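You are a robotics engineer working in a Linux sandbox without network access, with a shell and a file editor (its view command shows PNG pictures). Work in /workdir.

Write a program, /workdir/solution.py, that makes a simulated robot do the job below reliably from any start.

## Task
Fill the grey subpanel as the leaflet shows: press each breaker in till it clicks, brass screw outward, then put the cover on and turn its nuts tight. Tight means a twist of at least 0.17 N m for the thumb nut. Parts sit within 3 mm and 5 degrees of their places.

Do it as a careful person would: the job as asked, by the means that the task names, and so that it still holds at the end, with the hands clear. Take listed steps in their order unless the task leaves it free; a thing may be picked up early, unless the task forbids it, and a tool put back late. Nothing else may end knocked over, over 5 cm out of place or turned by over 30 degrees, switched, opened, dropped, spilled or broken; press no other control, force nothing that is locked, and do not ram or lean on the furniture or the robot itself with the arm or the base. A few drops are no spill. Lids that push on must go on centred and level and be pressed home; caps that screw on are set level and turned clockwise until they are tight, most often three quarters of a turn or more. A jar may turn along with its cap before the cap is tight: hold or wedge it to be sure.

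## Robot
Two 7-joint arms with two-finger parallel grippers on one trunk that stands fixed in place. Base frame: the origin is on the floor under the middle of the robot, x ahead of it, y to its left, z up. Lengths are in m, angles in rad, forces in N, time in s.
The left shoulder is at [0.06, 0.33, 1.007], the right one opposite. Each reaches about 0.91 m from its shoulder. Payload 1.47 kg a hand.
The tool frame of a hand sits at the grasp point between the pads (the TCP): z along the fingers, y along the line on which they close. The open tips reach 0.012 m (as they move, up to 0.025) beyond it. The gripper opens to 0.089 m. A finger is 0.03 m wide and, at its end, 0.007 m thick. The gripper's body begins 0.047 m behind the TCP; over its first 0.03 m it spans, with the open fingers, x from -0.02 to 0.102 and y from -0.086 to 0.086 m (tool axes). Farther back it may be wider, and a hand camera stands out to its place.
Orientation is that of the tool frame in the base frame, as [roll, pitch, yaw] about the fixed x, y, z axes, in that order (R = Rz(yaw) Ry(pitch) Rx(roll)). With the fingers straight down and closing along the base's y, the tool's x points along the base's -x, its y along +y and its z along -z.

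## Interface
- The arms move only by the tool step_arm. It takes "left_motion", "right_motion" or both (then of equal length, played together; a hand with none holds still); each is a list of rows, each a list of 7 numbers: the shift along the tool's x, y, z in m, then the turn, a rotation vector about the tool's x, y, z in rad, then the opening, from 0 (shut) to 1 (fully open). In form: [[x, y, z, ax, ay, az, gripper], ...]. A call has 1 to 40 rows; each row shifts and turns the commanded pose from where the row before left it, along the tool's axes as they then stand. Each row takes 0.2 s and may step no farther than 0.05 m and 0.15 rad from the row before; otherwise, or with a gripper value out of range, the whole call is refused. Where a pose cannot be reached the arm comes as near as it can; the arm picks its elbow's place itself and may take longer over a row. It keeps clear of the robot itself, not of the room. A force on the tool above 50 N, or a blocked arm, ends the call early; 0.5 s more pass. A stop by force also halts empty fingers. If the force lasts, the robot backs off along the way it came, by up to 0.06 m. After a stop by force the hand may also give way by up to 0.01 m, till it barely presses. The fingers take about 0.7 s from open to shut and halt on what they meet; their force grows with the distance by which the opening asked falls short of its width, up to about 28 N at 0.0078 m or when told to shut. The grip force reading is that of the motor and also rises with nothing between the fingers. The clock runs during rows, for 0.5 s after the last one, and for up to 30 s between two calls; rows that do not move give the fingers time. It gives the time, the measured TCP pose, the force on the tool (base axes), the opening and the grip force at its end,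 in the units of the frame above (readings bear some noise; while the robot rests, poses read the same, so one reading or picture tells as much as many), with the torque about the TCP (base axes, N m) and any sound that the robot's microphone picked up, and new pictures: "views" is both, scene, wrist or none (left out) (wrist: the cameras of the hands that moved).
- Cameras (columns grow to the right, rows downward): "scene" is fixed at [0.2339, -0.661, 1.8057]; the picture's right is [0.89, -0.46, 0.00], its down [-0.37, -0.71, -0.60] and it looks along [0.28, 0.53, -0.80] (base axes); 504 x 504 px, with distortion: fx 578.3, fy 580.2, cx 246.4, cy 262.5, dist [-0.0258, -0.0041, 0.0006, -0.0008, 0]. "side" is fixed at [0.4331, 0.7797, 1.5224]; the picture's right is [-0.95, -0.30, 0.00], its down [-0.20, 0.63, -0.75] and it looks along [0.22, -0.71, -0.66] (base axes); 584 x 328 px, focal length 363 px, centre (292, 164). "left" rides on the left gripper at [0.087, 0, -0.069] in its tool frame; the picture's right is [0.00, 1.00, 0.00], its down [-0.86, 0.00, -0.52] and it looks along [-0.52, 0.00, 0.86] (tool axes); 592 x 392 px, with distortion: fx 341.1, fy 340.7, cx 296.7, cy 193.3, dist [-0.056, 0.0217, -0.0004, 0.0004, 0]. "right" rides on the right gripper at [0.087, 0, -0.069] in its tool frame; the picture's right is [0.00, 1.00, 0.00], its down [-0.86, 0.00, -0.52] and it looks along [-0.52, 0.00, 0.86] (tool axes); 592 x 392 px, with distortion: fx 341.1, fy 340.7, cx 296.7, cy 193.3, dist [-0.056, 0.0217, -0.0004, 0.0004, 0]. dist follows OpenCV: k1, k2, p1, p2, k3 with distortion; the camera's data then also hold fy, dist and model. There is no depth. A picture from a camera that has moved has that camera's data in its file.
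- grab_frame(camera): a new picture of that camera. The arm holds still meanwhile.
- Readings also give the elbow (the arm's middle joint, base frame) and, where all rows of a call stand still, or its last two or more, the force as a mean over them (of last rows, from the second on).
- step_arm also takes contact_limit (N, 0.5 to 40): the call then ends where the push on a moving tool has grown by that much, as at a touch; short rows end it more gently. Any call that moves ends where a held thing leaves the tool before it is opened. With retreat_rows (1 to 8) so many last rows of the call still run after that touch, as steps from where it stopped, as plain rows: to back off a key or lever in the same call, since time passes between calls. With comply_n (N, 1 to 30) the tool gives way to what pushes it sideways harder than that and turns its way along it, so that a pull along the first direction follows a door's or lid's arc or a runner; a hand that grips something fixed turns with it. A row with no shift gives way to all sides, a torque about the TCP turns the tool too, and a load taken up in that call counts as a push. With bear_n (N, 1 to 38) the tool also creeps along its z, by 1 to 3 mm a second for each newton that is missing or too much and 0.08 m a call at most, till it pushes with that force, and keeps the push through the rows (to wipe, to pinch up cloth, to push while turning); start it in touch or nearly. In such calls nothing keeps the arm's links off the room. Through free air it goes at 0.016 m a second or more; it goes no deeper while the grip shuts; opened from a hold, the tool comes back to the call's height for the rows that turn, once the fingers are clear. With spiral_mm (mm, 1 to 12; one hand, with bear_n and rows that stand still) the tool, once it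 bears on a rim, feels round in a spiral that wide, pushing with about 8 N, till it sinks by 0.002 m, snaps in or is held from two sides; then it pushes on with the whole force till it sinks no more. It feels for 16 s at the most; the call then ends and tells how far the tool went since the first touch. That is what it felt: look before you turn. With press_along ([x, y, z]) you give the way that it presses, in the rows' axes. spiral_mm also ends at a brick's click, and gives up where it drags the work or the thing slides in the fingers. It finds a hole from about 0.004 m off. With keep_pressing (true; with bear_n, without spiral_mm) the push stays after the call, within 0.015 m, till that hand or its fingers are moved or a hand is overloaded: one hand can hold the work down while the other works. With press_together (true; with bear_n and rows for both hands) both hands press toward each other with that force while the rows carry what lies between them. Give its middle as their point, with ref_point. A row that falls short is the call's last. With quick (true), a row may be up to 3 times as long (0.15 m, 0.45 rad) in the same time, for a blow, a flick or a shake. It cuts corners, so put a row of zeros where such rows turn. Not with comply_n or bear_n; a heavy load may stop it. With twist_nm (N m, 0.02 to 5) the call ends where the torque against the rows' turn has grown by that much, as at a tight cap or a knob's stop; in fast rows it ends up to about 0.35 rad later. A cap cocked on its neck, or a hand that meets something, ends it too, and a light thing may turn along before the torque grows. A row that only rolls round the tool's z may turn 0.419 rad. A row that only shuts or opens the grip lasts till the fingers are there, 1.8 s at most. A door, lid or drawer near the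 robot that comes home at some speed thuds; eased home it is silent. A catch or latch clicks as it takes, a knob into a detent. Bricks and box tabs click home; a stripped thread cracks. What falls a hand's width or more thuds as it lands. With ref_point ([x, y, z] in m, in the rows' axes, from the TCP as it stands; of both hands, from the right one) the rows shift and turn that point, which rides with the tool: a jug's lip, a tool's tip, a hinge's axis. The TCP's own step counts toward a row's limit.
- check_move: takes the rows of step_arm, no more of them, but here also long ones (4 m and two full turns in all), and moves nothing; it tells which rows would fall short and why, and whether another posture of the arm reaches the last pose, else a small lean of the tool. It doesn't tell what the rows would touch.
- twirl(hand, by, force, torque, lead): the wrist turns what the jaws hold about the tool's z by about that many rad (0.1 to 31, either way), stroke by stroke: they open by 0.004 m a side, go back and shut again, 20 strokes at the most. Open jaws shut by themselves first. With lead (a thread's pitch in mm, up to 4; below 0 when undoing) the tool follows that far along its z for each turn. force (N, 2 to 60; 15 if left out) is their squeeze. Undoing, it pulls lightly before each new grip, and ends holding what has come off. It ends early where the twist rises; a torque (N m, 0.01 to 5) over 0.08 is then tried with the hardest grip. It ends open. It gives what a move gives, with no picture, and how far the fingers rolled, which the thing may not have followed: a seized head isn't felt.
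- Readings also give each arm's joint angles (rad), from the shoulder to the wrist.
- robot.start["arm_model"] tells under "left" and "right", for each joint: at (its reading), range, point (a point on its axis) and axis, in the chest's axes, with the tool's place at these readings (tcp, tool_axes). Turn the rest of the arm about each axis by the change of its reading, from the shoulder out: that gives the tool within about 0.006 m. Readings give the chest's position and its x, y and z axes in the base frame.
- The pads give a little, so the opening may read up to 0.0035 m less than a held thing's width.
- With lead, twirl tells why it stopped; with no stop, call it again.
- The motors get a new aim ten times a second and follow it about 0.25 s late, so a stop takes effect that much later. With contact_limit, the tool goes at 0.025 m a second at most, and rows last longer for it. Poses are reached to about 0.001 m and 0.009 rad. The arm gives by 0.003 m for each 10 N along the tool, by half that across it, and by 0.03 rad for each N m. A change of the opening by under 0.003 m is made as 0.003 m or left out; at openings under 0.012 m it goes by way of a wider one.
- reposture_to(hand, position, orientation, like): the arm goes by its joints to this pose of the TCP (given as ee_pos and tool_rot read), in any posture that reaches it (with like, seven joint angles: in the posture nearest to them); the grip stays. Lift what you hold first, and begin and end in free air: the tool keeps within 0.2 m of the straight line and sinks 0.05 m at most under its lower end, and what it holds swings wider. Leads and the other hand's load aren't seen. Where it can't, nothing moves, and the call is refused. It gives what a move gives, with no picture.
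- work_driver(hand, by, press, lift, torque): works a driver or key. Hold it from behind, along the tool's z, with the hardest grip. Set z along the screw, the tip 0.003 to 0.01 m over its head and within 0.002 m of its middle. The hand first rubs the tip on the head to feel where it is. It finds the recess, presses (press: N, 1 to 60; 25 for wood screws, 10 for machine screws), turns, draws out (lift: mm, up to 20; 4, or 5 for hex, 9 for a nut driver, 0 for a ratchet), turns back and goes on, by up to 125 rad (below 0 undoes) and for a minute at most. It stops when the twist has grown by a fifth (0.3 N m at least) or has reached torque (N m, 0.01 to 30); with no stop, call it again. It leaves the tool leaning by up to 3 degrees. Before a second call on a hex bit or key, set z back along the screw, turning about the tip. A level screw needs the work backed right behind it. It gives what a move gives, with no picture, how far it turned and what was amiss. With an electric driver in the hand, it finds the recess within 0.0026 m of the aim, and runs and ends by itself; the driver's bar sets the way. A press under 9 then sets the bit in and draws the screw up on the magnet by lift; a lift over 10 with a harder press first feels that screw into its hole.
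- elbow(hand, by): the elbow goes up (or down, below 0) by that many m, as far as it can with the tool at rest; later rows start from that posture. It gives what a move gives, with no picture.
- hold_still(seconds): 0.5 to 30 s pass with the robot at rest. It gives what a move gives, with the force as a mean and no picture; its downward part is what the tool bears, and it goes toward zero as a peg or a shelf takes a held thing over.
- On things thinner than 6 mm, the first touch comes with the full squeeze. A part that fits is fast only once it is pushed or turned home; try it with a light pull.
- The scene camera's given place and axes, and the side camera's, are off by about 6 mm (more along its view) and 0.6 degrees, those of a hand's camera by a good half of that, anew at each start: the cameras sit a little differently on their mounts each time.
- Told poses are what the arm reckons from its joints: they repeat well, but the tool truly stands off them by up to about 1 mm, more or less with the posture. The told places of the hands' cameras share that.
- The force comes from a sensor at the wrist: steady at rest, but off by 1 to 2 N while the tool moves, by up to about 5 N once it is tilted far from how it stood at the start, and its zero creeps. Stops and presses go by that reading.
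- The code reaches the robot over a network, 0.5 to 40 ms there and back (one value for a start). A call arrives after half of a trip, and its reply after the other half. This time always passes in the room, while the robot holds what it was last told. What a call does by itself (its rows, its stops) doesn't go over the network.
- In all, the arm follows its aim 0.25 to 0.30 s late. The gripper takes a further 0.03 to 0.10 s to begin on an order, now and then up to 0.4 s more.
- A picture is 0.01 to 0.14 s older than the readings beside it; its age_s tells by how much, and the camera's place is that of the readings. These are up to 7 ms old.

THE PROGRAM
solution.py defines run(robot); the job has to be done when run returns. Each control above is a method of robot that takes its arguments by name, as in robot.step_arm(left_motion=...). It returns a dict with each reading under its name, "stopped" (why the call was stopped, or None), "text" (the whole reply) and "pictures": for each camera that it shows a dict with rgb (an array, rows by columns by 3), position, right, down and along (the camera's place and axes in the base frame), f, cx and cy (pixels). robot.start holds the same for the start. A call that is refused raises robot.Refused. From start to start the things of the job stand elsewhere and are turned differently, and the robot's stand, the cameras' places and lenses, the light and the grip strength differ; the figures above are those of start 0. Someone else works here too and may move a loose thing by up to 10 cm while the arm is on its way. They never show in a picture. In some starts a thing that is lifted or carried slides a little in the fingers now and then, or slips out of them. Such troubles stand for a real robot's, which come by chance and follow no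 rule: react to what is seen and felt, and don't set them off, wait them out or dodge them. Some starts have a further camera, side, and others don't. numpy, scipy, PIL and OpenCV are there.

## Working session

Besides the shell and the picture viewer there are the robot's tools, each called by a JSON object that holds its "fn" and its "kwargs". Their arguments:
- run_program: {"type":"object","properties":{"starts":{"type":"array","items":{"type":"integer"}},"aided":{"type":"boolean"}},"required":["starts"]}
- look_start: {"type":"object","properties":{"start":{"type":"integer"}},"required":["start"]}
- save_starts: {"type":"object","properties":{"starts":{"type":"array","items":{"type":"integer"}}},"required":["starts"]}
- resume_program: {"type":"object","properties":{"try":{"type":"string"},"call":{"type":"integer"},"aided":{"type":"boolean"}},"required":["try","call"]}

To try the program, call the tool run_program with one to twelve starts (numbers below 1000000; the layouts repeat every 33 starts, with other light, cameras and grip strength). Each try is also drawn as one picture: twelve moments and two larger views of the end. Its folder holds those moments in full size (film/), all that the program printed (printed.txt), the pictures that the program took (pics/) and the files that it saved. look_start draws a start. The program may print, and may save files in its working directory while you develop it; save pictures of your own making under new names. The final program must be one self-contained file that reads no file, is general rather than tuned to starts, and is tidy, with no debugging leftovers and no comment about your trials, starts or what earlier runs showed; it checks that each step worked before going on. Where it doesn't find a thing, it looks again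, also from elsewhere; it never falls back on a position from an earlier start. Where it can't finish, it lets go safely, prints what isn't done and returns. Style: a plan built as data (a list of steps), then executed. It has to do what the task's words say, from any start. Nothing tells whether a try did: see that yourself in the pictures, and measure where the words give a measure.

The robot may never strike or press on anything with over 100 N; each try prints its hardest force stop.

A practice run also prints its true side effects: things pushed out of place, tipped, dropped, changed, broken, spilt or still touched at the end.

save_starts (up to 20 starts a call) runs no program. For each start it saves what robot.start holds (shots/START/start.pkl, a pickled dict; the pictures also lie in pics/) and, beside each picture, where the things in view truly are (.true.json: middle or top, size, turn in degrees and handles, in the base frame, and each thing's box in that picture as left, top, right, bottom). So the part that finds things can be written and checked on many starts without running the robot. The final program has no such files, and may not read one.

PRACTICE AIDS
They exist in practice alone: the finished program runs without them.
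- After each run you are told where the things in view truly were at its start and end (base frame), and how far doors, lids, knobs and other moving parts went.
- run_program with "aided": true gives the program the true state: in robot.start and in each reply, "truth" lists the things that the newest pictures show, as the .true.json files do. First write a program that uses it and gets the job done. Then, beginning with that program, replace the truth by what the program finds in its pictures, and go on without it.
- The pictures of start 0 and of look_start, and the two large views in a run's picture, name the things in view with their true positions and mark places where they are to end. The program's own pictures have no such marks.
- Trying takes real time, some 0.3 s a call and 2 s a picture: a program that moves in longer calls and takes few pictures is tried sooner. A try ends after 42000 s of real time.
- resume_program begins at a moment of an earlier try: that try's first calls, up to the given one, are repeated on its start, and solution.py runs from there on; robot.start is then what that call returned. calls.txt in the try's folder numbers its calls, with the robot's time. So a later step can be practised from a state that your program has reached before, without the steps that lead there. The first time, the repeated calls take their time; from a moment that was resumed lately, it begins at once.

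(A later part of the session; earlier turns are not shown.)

View /workdir/tmp/a.png

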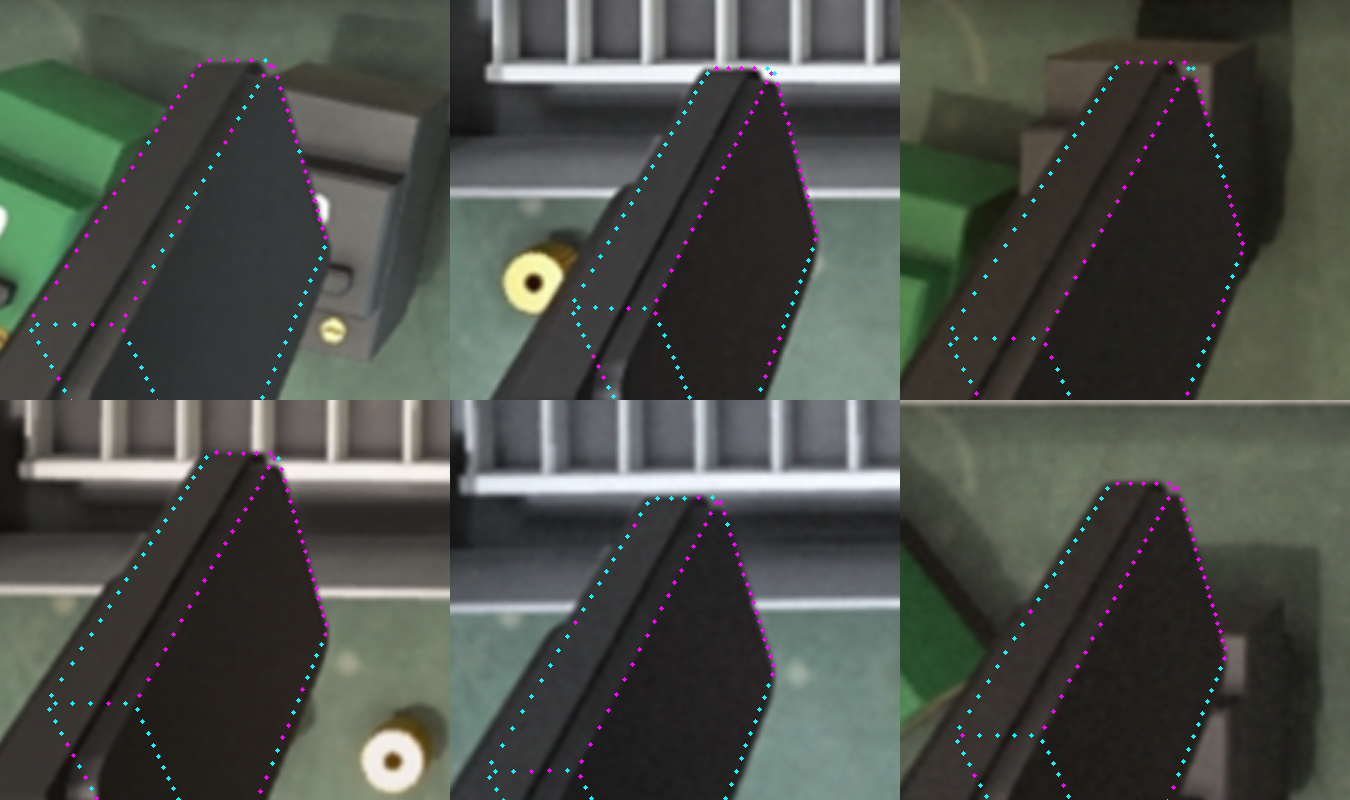

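```bash
cd /workdir && ls -la . src dev tmp | head -120 && cat build.sh && cat src/a_geometry*
```

```text
.:
total 128
drwxr-xr-x 10 agent agent  4096 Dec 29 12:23 .
drwxr-xr-x 22 root  root   4096 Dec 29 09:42 ..
drwxr-xr-x  2 agent agent  4096 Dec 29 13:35 __pycache__
-rwxr-xr-x  1 agent agent   130 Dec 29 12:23 build.sh
drwxr-xr-x  2 agent agent  4096 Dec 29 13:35 dev
drwxr-xr-x  2 agent agent  4096 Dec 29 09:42 pics
drwxr-xr-x 50 agent agent  4096 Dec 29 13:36 runs
drwxr-xr-x 35 agent agent  4096 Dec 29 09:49 shots
-rw-r--r--  1 agent agent 83785 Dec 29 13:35 solution.py
drwxr-xr-x  2 agent agent  4096 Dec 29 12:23 src
drwxr-xr-x  3 agent agent  4096 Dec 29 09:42 start0
drwxr-xr-x  2 agent agent  4096 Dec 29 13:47 tmp

dev:
total 104
drwxr-xr-x  2 agent agent 4096 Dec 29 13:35 .
drwxr-xr-x 10 agent agent 4096 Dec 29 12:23 ..
-rw-r--r--  1 agent agent 1977 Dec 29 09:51 base0.py
-rw-r--r--  1 agent agent 2161 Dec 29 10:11 base1.py
-rw-r--r--  1 agent agent  435 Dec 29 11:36 dbg0.py
-rw-r--r--  1 agent agent  957 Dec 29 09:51 e1.py
-rw-r--r--  1 agent agent 3383 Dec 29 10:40 e10.py
-rw-r--r--  1 agent agent 1986 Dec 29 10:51 e11.py
-rw-r--r--  1 agent agent 4244 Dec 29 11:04 e12.py
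-rw-r--r--  1 agent agent  988 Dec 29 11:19 e13.py
-rw-r--r--  1 agent agent 2144 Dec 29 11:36 e14.py
-rw-r--r--  1 agent agent 2000 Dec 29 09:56 e2.py
-rw-r--r--  1 agent agent 2556 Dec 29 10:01 e3.py
-rw-r--r--  1 agent agent 1952 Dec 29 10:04 e4.py
-rw-r--r--  1 agent agent  793 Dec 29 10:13 e5.py
-rw-r--r--  1 agent agent 1715 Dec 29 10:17 e6.py
-rw-r--r--  1 agent agent  644 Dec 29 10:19 e7.py
-rw-r--r--  1 agent agent  528 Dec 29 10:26 e8.py
-rw-r--r--  1 agent agent 2064 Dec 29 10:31 e9.py
-rw-r--r--  1 agent agent 1927 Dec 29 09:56 kin0.py
-rw-r--r--  1 agent agent 6057 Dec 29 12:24 log.py
-rw-r--r--  1 agent agent 3898 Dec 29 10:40 m0.py
-rw-r--r--  1 agent agent  602 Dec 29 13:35 restore.py
-rw-r--r--  1 agent agent 1452 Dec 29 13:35 x1.py

src:
total 92
drwxr-xr-x  2 agent agent  4096 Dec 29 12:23 .
drwxr-xr-x 10 agent agent  4096 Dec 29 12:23 ..
-rw-r--r--  1 agent agent 15803 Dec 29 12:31 a_geometry.py
-rw-r--r--  1 agent agent 14787 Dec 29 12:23 b_vision.py
-rw-r--r--  1 agent agent  7312 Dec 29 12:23 c_scene.py
-rw-r--r--  1 agent agent  9634 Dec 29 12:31 d_arm.py
-rw-r--r--  1 agent agent 11402 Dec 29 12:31 e_planner.py
-rw-r--r--  1 agent agent 16736 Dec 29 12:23 f_job.py

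tmp:
total 7184
drwxr-xr-x  2 agent agent    4096 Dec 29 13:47 .
drwxr-xr-x 10 agent agent    4096 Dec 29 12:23 ..
-rw-r--r--  1 agent agent  944653 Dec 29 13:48 a.png
-rw-r--r--  1 agent agent 2745777 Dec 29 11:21 b.png
-rw-r--r--  1 agent agent    1970 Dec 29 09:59 ba.py
-rw-r--r--  1 agent agent    5046 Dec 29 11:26 cal.pkl
-rw-r--r--  1 agent agent    6686 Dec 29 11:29 cal2.pkl
-rw-r--r--  1 agent agent    1541 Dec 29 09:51 cam.py
-rw-r--r--  1 agent agent    4332 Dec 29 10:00 efit.py
-rw-r--r--  1 agent agent    1573 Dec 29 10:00 fitbrk.py
-rw-r--r--  1 agent agent    2877 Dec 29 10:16 fitcov.py
-rw-r--r--  1 agent agent    2174 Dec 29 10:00 fitpanel.py
-rw-r--r--  1 agent agent     286 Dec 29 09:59 he0.pkl
-rwxr-xr-x  1 agent agent     164 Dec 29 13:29 lg.sh
-rw-r--r--  1 agent agent    3904 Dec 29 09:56 lib.py
-rw-r--r--  1 agent agent    5026 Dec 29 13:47 mounts18.pkl
-rw-r--r--  1 agent agent    1847 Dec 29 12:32 o1.txt
-rw-r--r--  1 agent agent     660 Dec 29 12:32 o2.txt
-rw-r--r--  1 agent agent 3343512 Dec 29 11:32 obs.pkl
-rw-r--r--  1 agent agent    1533 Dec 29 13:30 off.py
-rw-r--r--  1 agent agent    1727 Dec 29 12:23 p1.py
-rw-r--r--  1 agent agent    1294 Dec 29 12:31 p2.py
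-rw-r--r--  1 agent agent     580 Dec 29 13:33 p3.py
-rw-r--r--  1 agent agent    1040 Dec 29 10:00 panelpar.pkl
-rw-r--r--  1 agent agent     419 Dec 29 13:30 q1.py
-rw-r--r--  1 agent agent     445 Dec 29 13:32 q2.py
-rw-r--r--  1 agent agent     250 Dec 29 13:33 q3.py
-rw-r--r--  1 agent agent     730 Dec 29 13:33 q4.py
-rw-r--r--  1 agent agent     692 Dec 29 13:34 q5.py
-rw-r--r--  1 agent agent     920 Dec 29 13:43 q6.py
-rw-r--r--  1 agent agent    1574 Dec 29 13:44 q7.py
-rw-r--r--  1 agent agent     356 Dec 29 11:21 s1.py
-rw-r--r--  1 agent agent    1789 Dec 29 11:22 s2.py
-rw-r--r--  1 agent agent    1178 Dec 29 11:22 s3.py
-rw-r--r--  1 agent agent     456 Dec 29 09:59 sheet.py
-rw-r--r--  1 agent agent    1042 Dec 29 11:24 t1.py
-rw-r--r--  1 agent agent     297 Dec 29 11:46 t10.py
-rw-r--r--  1 agent agent     676 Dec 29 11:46 t11.py
-rw-r--r--  1 agent agent     189 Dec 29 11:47 t12.py
-rw-r--r--  1 agent agent    1561 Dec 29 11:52 t13.py
-rw-r--r--  1 agent agent     934 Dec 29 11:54 t14.py
-rw-r--r--  1 agent agent    1011 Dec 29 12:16 t15.py
-rw-r--r--  1 agent agent     792 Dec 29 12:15 t16.py
-rw-r--r--  1 agent agent     485 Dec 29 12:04 t17.py
-rw-r--r--  1 agent agent     862 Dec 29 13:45 t18.py
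-rw-r--r--  1 agent agent    1821 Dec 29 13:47 t19.py
-rw-r--r--  1 agent agent    1793 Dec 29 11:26 t2.py
-rw-r--r--  1 agent agent     648 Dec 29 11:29 t3.py
-rw-r--r--  1 agent agent     894 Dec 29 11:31 t4.py
-rw-r--r--  1 agent agent    1648 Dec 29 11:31 t5.py
-rw-r--r--  1 agent agent    1710 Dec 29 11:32 t6.py
-rw-r--r--  1 agent agent     663 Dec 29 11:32 t7.py
-rw-r--r--  1 agent agent     999 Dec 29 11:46 t8.py
-rw-r--r--  1 agent agent    2302 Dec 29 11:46 t9.py
-rw-r--r--  1 agent agent    3281 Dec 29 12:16 things200.pkl
-rw-r--r--  1 agent agent    3281 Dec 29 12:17 things201.pkl
-rw-r--r--  1 agent agent    3281 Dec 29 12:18 things202.pkl
-rw-r--r--  1 agent agent    3281 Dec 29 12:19 things203.pkl
-rw-r--r--  1 agent agent    3281 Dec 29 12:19 things204.pkl
-rw-r--r--  1 agent agent    3281 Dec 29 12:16 things205.pkl
-rw-r--r--  1 agent agent    3281 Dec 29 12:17 things206.pkl
-rw-r--r--  1 agent agent    3281 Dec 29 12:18 things207.pkl
-rw-r--r--  1 agent agent    3281 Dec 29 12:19 things208.pkl
-rw-r--r--  1 agent agent    3281 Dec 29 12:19 things209.pkl
-rw-r--r--  1 agent agent     612 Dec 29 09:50 truth.py
#!/bin/bash
# usage: build.sh [dev files...]
cd /workdir; cat src/[a-z]_*.py "$@" > solution.py; python -m py_compile solution.py
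"""Fill the subpanel as its leaflet shows, put the cover on and turn the thumb nuts tight.

Every thing is a few convex solids. The hand cameras are calibrated on the panel, things are found and
followed by fitting their edges to the pictures, and grasps are chosen by reach and clearance. The job is
the list PLAN; each step is carried out, checked and, if need be, put right before the next one begins.
"""
import itertools
from collections import Counter
from dataclasses import dataclass
from functools import cache, cached_property

import cv2
import numpy as np
from numpy.linalg import inv, norm
from scipy.spatial import ConvexHull, Delaunay
from scipy.spatial.transform import Rotation

MM = 0.001
X, Y, Z = np.eye(3)


# ---------------------------------------------------------------- poses (4 x 4, metres and degrees)

def shift(*xyz):
    pose = np.eye(4)
    pose[:3, 3] = np.ravel(xyz)
    return pose


def spin(axis, degrees=1.0):
    pose = np.eye(4)
    pose[:3, :3] = Rotation.from_rotvec(np.radians(degrees) * np.asarray(axis)).as_matrix()
    return pose


def up(pose, height):
    return shift(0, 0, height) @ pose


def place(pose, points):
    """Points of a frame as seen from outside; a stack of poses gives a stack of them."""
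    if pose.ndim > 2:
        return points @ pose[:, :3, :3].transpose(0, 2, 1) + pose[:, None, :3, 3]
    return np.asarray(points) @ pose[:3, :3].T + pose[:3, 3]


def nudge(pose, step, pivot):
    """Shift a pose by step[:3] and turn it about the pivot by step[3:] (radians)."""
    return shift(pivot + step[:3]) @ spin(np.degrees(step[3:])) @ shift(-pivot) @ pose


def offset(pose, goal, point=(0, 0, 0)):
    """The shift of a point and the turn (radians) that take a pose to the goal."""
    turn = Rotation.from_matrix(goal[:3, :3] @ pose[:3, :3].T).as_rotvec()
    return np.r_[place(goal, point) - place(pose, point), turn]


def close(pose, goal, distance, degrees, point=(0, 0, 0)):
    miss = offset(pose, goal, point)
    return norm(miss[:3]) < distance and norm(miss[3:]) < np.radians(degrees)


def tilt(poses):
    """The angle between the z axis and straight up."""
    return np.degrees(np.arccos(np.clip(poses[..., 2, 2], -1, 1)))


def grid(*axes):
    return np.array(list(itertools.product(*map(np.atleast_1d, axes))), float)


# ---------------------------------------------------------------- shapes (given in millimetres)

# Colour of a surface: mean and spread of log(red / green), log(blue / green) and log(brightness).
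TINTS = {
    "red": ((0.82, -0.13, 4.5), (0.27, 0.16, 1.5)),
    "blue": ((-0.30, 0.36, 4.5), (0.17, 0.17, 1.5)),
    "green": ((-0.43, -0.39, 4.4), (0.16, 0.16, 1.5)),
    "white": ((0.04, -0.09, 5.35), (0.10, 0.13, 0.65)),
    "black": ((0.05, -0.07, 3.9), (0.09, 0.13, 0.6)),
    "grey": ((0.02, -0.05, 5.1), (0.09, 0.13, 0.6)),
    "brass": ((0.16, -0.68, 4.8), (0.17, 0.30, 1.0)),
    "copper": ((0.55, -0.50, 4.8), (0.17, 0.25, 1.0)),
    "orange": ((0.70, -0.65, 4.8), (0.25, 0.30, 1.2)),
}
GAZES = Rotation.random(300, random_state=1).apply(Z)


def box(xs, ys, zs, bevel=0):
    """A box whose top edges may be bevelled."""
    if not bevel:
        return grid(xs, ys, zs)
    inset = np.array([bevel, -bevel])
    return np.vstack([grid(xs, ys, (zs[0], zs[1] - bevel)), grid(xs + inset, ys + inset, zs[1])])


def ring(x, y, radius, zs, sides=12):
    angles = np.arange(sides) * 2 * np.pi / sides
    return np.array([(x + radius * np.cos(a), y + radius * np.sin(a), z) for a in angles for z in np.atleast_1d(zs)])


def both(half):
    return np.array([-half, half])


class Shape:
    """Convex solids and flat marks on them, with sample points on their edges and probes of their colours."""

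    def __init__(self, solids, marks=(), probes=(), step=3, round_=False):
        self.round = round_
        hulls = [ConvexHull(solid * MM) for solid in solids]
        faces = [np.unique(hull.equations.round(6), axis=0) for hull in hulls]
        self.planes = np.array([np.resize(f, (max(map(len, faces)), 4)) for f in faces])
        self.solids = [solid * MM for solid in solids]
        self.corners = np.vstack(self.solids)
        self.centre = (self.corners.min(0) + self.corners.max(0)) / 2
        self.radius = norm(self.corners - self.centre, axis=1).max()

        lines = []
        for hull in hulls:
            for i, k in itertools.product(range(len(hull.simplices)), range(3)):
                j = hull.neighbors[i, k]
                normals = hull.equations[[i, j], :3]
                if j > i and normals[0] @ normals[1] < 0.995:
                    lines.append((*hull.points[np.delete(hull.simplices[i], k)], normals))
        for mark in marks:
            outline = mark[ConvexHull(mark[:, :2]).vertices] * MM
            lines += [(a, b, np.array([Z, -Z])) for a, b in zip(outline, np.roll(outline, 1, 0))]
        samples = []
        for a, b, normals in lines:
            length = norm(b - a)
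            if length > 4 * MM or abs(b - a)[2] < 1e-6:
                count = max(1, round(length / (step * MM)))
                samples += [(a + (b - a) * (k + 0.5) / count, (b - a) / length, normals) for k in range(count)]
        points, tangents, normals = map(np.array, zip(*samples))
        seam = (normals[..., 2].max(1) > 0.99) & (self.depth(points + 0.3 * MM * (normals.sum(1) - 2 * Z)) > 0)
        real = (self.depth(points) < 0.1 * MM) & ~(seam & (np.abs(normals[..., 2]).min(1) < 0.01))
        self.points, self.tangents, self.normals = points[real], tangents[real], normals[real]
        self.sharp = np.einsum("ij,ij->i", self.normals[:, 0], self.normals[:, 1]) < 0.8
        self.probes = np.vstack([np.zeros((0, 3))] + [p for _, p in probes]) * MM
        self.tints = np.array([list(TINTS).index(name) for name, p in probes for _ in p], int)

    def depth(self, points):
        """How deep each point lies in the shape; below zero outside."""
        return -(np.tensordot(points, self.planes[..., :3], (-1, -1)) + self.planes[..., 3]).max(-1).min(-1)

    def hides(self, points, eye):
        start = np.tensordot(points, self.planes[..., :3], (-1, -1)) + self.planes[..., 3] + 0.1 * MM
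        slope = self.planes[..., :3] @ eye + self.planes[..., 3] + 0.1 * MM - start
        cut = -start / np.where(np.abs(slope) < 1e-12, 1e-12, slope)
        enter = np.where(slope < 0, cut, 0).max(-1).clip(min=0)
        leave = np.where(slope >= 0, cut, 1).min(-1).clip(max=1)
        return (enter < leave).any(-1)

    def shows(self, eye, which=slice(None)):
        """Which edge samples make an edge for an eye in the shape's own frame."""
        points = self.points[which]
        facing = np.einsum("ijk,ik->ij", self.normals[which], eye - points) > 0
        return np.where(self.sharp[which], facing.any(1), facing[:, 0] != facing[:, 1]) & ~self.hides(points, eye)

    @cached_property
    def sketch(self):
        """A few edge samples and the probes, and which of them show along each of the GAZES."""
        eyes = self.centre + 0.25 * GAZES
        some = np.random.default_rng(0).permutation(len(self.points))[:int(120 + 1000 * self.radius)]
        shown = np.array([np.r_[self.shows(eye, some), ~self.hides(self.probes, eye)] for eye in eyes])
        points = np.vstack([self.points[some], self.probes]) - self.centre
        return points.astype(np.float32), self.tangents[some].astype(np.float32), shown


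PITCH = 25.4
NOSE_TOP = 64.2
RIM = 62.5
PANEL_HALF = np.array([0.110, 0.135])
STUD_TOP = 76.7
STUDS = grid(both(95), both(120), 0)
COVER_THICK = 3


def breaker_shape(tint, poles):
    """Origin under the middle, x toward the brass screw."""
    half = poles * PITCH / 2 - 0.25
    middles = (np.arange(poles) - (poles - 1) / 2) * PITCH
    across = both(half - 6)
    solids = [np.vstack([box((-22, 38), y + both(10.6), (2.4, 15)), grid((-19.6, 35.6), y + both(8.2), 0)])
              for y in middles]
    solids += [box(both(38), both(half), (15, 50.8)),
               box(both(20), both(half - 0.25), (50.8, NOSE_TOP), 1.5),
               box((4.5, 11.5), both(half - 6.05), (65.3, 70.8), 1.3)]
    probes = [(tint, grid((-33, -25), across, 51)), (tint, grid((-17, 1, 16), across, NOSE_TOP)),
              (tint, grid((-30, -10, 10, 30), both(half), (22, 44))), (tint, grid(both(10), both(half), 57)),
              (tint, grid(both(38), across, (20, 46))), (tint, grid(-30, across, 15)),
              (tint, grid(-30 + both(2), middles, 51)),
              ("black", grid(8, across * (0.2 + 0.3 * poles), 70.8)), ("black", grid(8, both(half - 6.05), 67.5)),
              ("black", grid((-14, 8, 30), both(half - 1.85), 7)), ("black", grid((-14, 8, 30), across, 0)),
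              ("brass", grid(30 + both(2), middles, 52))]
    return Shape(solids, [ring(30, y, 3.4, 52, 12) for y in middles], probes)


def panel_shape():
    """Origin under the middle, the cable gland on the +y wall."""
    slots = (np.arange(8) - 3.5) * PITCH
    solids = [box(both(110), both(135), (0, 10)), box(both(15.1), both(102.9), (0, 22.6))]
    for side in (-1, 1):
        xs = side * np.array([15, 79])
        for y in (np.arange(9) - 4) * PITCH:
            solids.append(np.vstack([grid(xs, y + both(1.76), (0, 18.5)), grid(xs, y, 22.6)]))
        solids += [box(side * np.array([78, 84.1]), both(103.9), (0, 21)),
                   box(side * np.array([107, 110]), both(135), (0, RIM)),
                   box(both(109.7), side * np.array([132, 135]), (0, RIM))]
    for x, y, _ in STUDS:
        solids += [box(np.sign(x) * np.array([83, 109]), np.sign(y) * np.array([108, 134]), (RIM - 3, RIM)),
                   ring(x, y, 3, (RIM, STUD_TOP))]
    solids.append(ring(0, 35, 16, (135, 156))[:, [0, 2, 1]])
    probes = [("copper", grid(both(8), slots, 22.6)), ("black", grid(0, slots[1:] - PITCH / 2, 22.6)),
              ("orange", grid((-5, 0, 5), (144, 147, 150, 153), 51)), ("grey", grid(both(87), both(112), RIM))]
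    return Shape(solids, [grid(both(15.1), y + both(6.4), 22.6) for y in slots], probes, step=6)


def cover_shape():
    """Origin under the middle of the plate, the yellow label at -x."""
    plate = (0, COVER_THICK)
    solids = [box(both(18.3), both(135), plate), box(both(6), both(42), (15.4, 27), 1.5)]
    for side in (-1, 1):
        solids += [box(side * np.array([60.3, 110]), both(135), plate),
                   box(both(110), side * np.array([102.2, 135]), plate),
                   box(both(5), side * np.array([30, 40]), (COVER_THICK, 16))]
    marks = [ring(x, y, 4.1, COVER_THICK) for x, y, _ in STUDS] + [grid((-97, -75), both(55.1), COVER_THICK)]
    probes = [("grey", grid((-103, -68, -13, 13, 68, 103), (-110, -70, 70, 110), COVER_THICK)),
              ("grey", grid((70, 85, 100), (-40, 0, 40), COVER_THICK)), ("black", grid(0, (-30, -10, 10, 30), 27)),
              ("brass", grid((-94, -78), np.linspace(-50, 50, 6), COVER_THICK))]
    return Shape(solids, marks, probes, step=5)


def nut_shape():
    """Origin under the middle; a knurled wheel on a collar."""
    probes = [("brass", ring(0, 0, 7.5, (4.6, 15), 6)), ("brass", ring(0, 0, 10.4, 10, 6))]
    solids = [ring(0, 0, 10.4, (4.6, 15), 24), ring(0, 0, 6.5, (0, 4.6))]
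    return Shape(solids, [ring(0, 0, 3, 15)], probes, round_=True)


POLES = {"main": 2, "double": 2, "red": 1, "blue": 1, "white": 1}
SHAPES = {kind: breaker_shape({"main": "black", "double": "green"}.get(kind, kind), poles)
          for kind, poles in POLES.items()}
SHAPES.update(panel=panel_shape(), cover=cover_shape(), nut=nut_shape())
UPRIGHT = np.eye(4)
TOPPLED = {kind: [spin(X, 90), spin(X, -90), spin(Y, 90), spin(Y, -90)] for kind in POLES}
TOPPLED.update(nut=[spin(X, 90), spin(X, 180)], cover=[])


@dataclass(eq=False)
class Thing:
    kind: str
    pose: np.ndarray
    fitted: bool = False
    held: bool = False

    @property
    def shape(self):
        return SHAPES[self.kind]

    @property
    def centre(self):
        return place(self.pose, self.shape.centre)

    def depth(self, points):
        return self.shape.depth(place(inv(self.pose), points))


class Terrain:
    """The height of the bench and of what stands on it, on a millimetre grid."""
    CORNER, CELLS = np.array([0.25, -0.75]), np.array([800, 1500])

    def __init__(self, level, things):
        self.level = level
        self.tops = {0: np.full(self.CELLS, level, np.float32)}
        for thing in things:
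            for solid, planes in zip(thing.shape.solids, thing.shape.planes):
                cells = np.array(self.cells(place(thing.pose, solid)))
                patch = tuple(slice(low, high + 1) for low, high in zip(cells.min(1), cells.max(1)))
                x, y = np.mgrid[patch][..., None] * MM + self.CORNER[:, None, None, None]
                a, b, c, d = (planes @ inv(thing.pose)).T
                c = np.where(np.abs(c) < 1e-9, 1e-9, c)
                z = -(a * x + b * y + d) / c
                top, bottom = z[..., c > 0].min(-1), z[..., c < 0].max(-1)
                self.tops[0][patch] = np.maximum(self.tops[0][patch], np.where(top >= bottom, top, 0))

    def cells(self, points):
        return tuple(((points[..., k] - self.CORNER[k]) / MM + 0.5).astype(int).clip(0, self.CELLS[k] - 1)
                     for k in range(2))

    def height(self, points, berth):
        """The greatest height within so many millimetres of each point."""
        if berth not in self.tops:
            disc = cv2.getStructuringElement(cv2.MORPH_ELLIPSE, (2 * berth + 1,) * 2)
            self.tops[berth] = cv2.dilate(self.tops[0], disc)
        return self.tops[berth][self.cells(points)]

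    def bare(self, points, berth):
        return self.height(points, berth) < self.level + MM

    def room(self, tools, openings):
        """How far the hand could come straight down from each of these poses."""
        room = np.zeros(len(tools))
        millimetres = np.rint(np.broadcast_to(openings, len(tools)) / MM).astype(int)
        for opening in np.unique(millimetres):
            which = millimetres == opening
            tips, rest = (place(tools[which], points) for points in hand_points(opening))
            room[which] = np.minimum((tips[..., 2] - self.height(tips, 1)).min(1),
                                     (rest[..., 2] - self.height(rest, 7)).min(1) - 3 * MM)
        return room


# ---------------------------------------------------------------- the gripper

FULLY_OPEN = 0.0888
CAMERA = np.array([0.087, 0, -0.069])
GAZE = np.array([-0.516, 0, 0.857])
DOWN = spin(X, 180)
PAD_HALF = 0.015


def tip(width):
    """How far the finger tips reach beyond the TCP at an opening."""
    return 0.025 - 0.013 * (max(width - 0.014, 0) / 0.075) ** 2.3


def finger_boxes(width):
    """Pad, backing, knuckle and link of both fingers, as ranges along the tool's axes."""
    parts = [(15, (0, 7), (0, 42)), (9, (0, 13), (9, 50)), (12, (3, 22), (37, 70)), (12, (8, 45), (52, 72))]
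    return [(both(half) * MM, side * (width / 2 + np.array(out) * MM), tip(width) - np.array(back) * MM)
            for side in (-1, 1) for half, out, back in parts]


@cache
def hand_points(millimetres):
    """Points on the finger tips, and on the rest of the hand with its camera and wrist, at an opening."""
    def skin(boxes, step):
        clouds = [grid(*(np.linspace(a, b, int(abs(b - a) / step) + 2) for a, b in ranges)) for ranges in boxes]
        return np.vstack([c[((c == c.min(0)) | (c == c.max(0))).any(1)] for c in clouds])

    boxes = finger_boxes(millimetres * MM)
    body = skin([((-0.02, 0.102), both(0.086), (-0.047, -0.077))], 0.014)
    wrist = ring(0, 0, 55, np.arange(-260, -76, 26), 18) * MM
    stroke = tip((millimetres - 9) * MM) - tip(millimetres * MM)
    return skin(boxes[0:2] + boxes[4:6], 0.004) + stroke * Z, np.vstack([skin(boxes[2:4] + boxes[6:8], 0.01), body, wrist])
```

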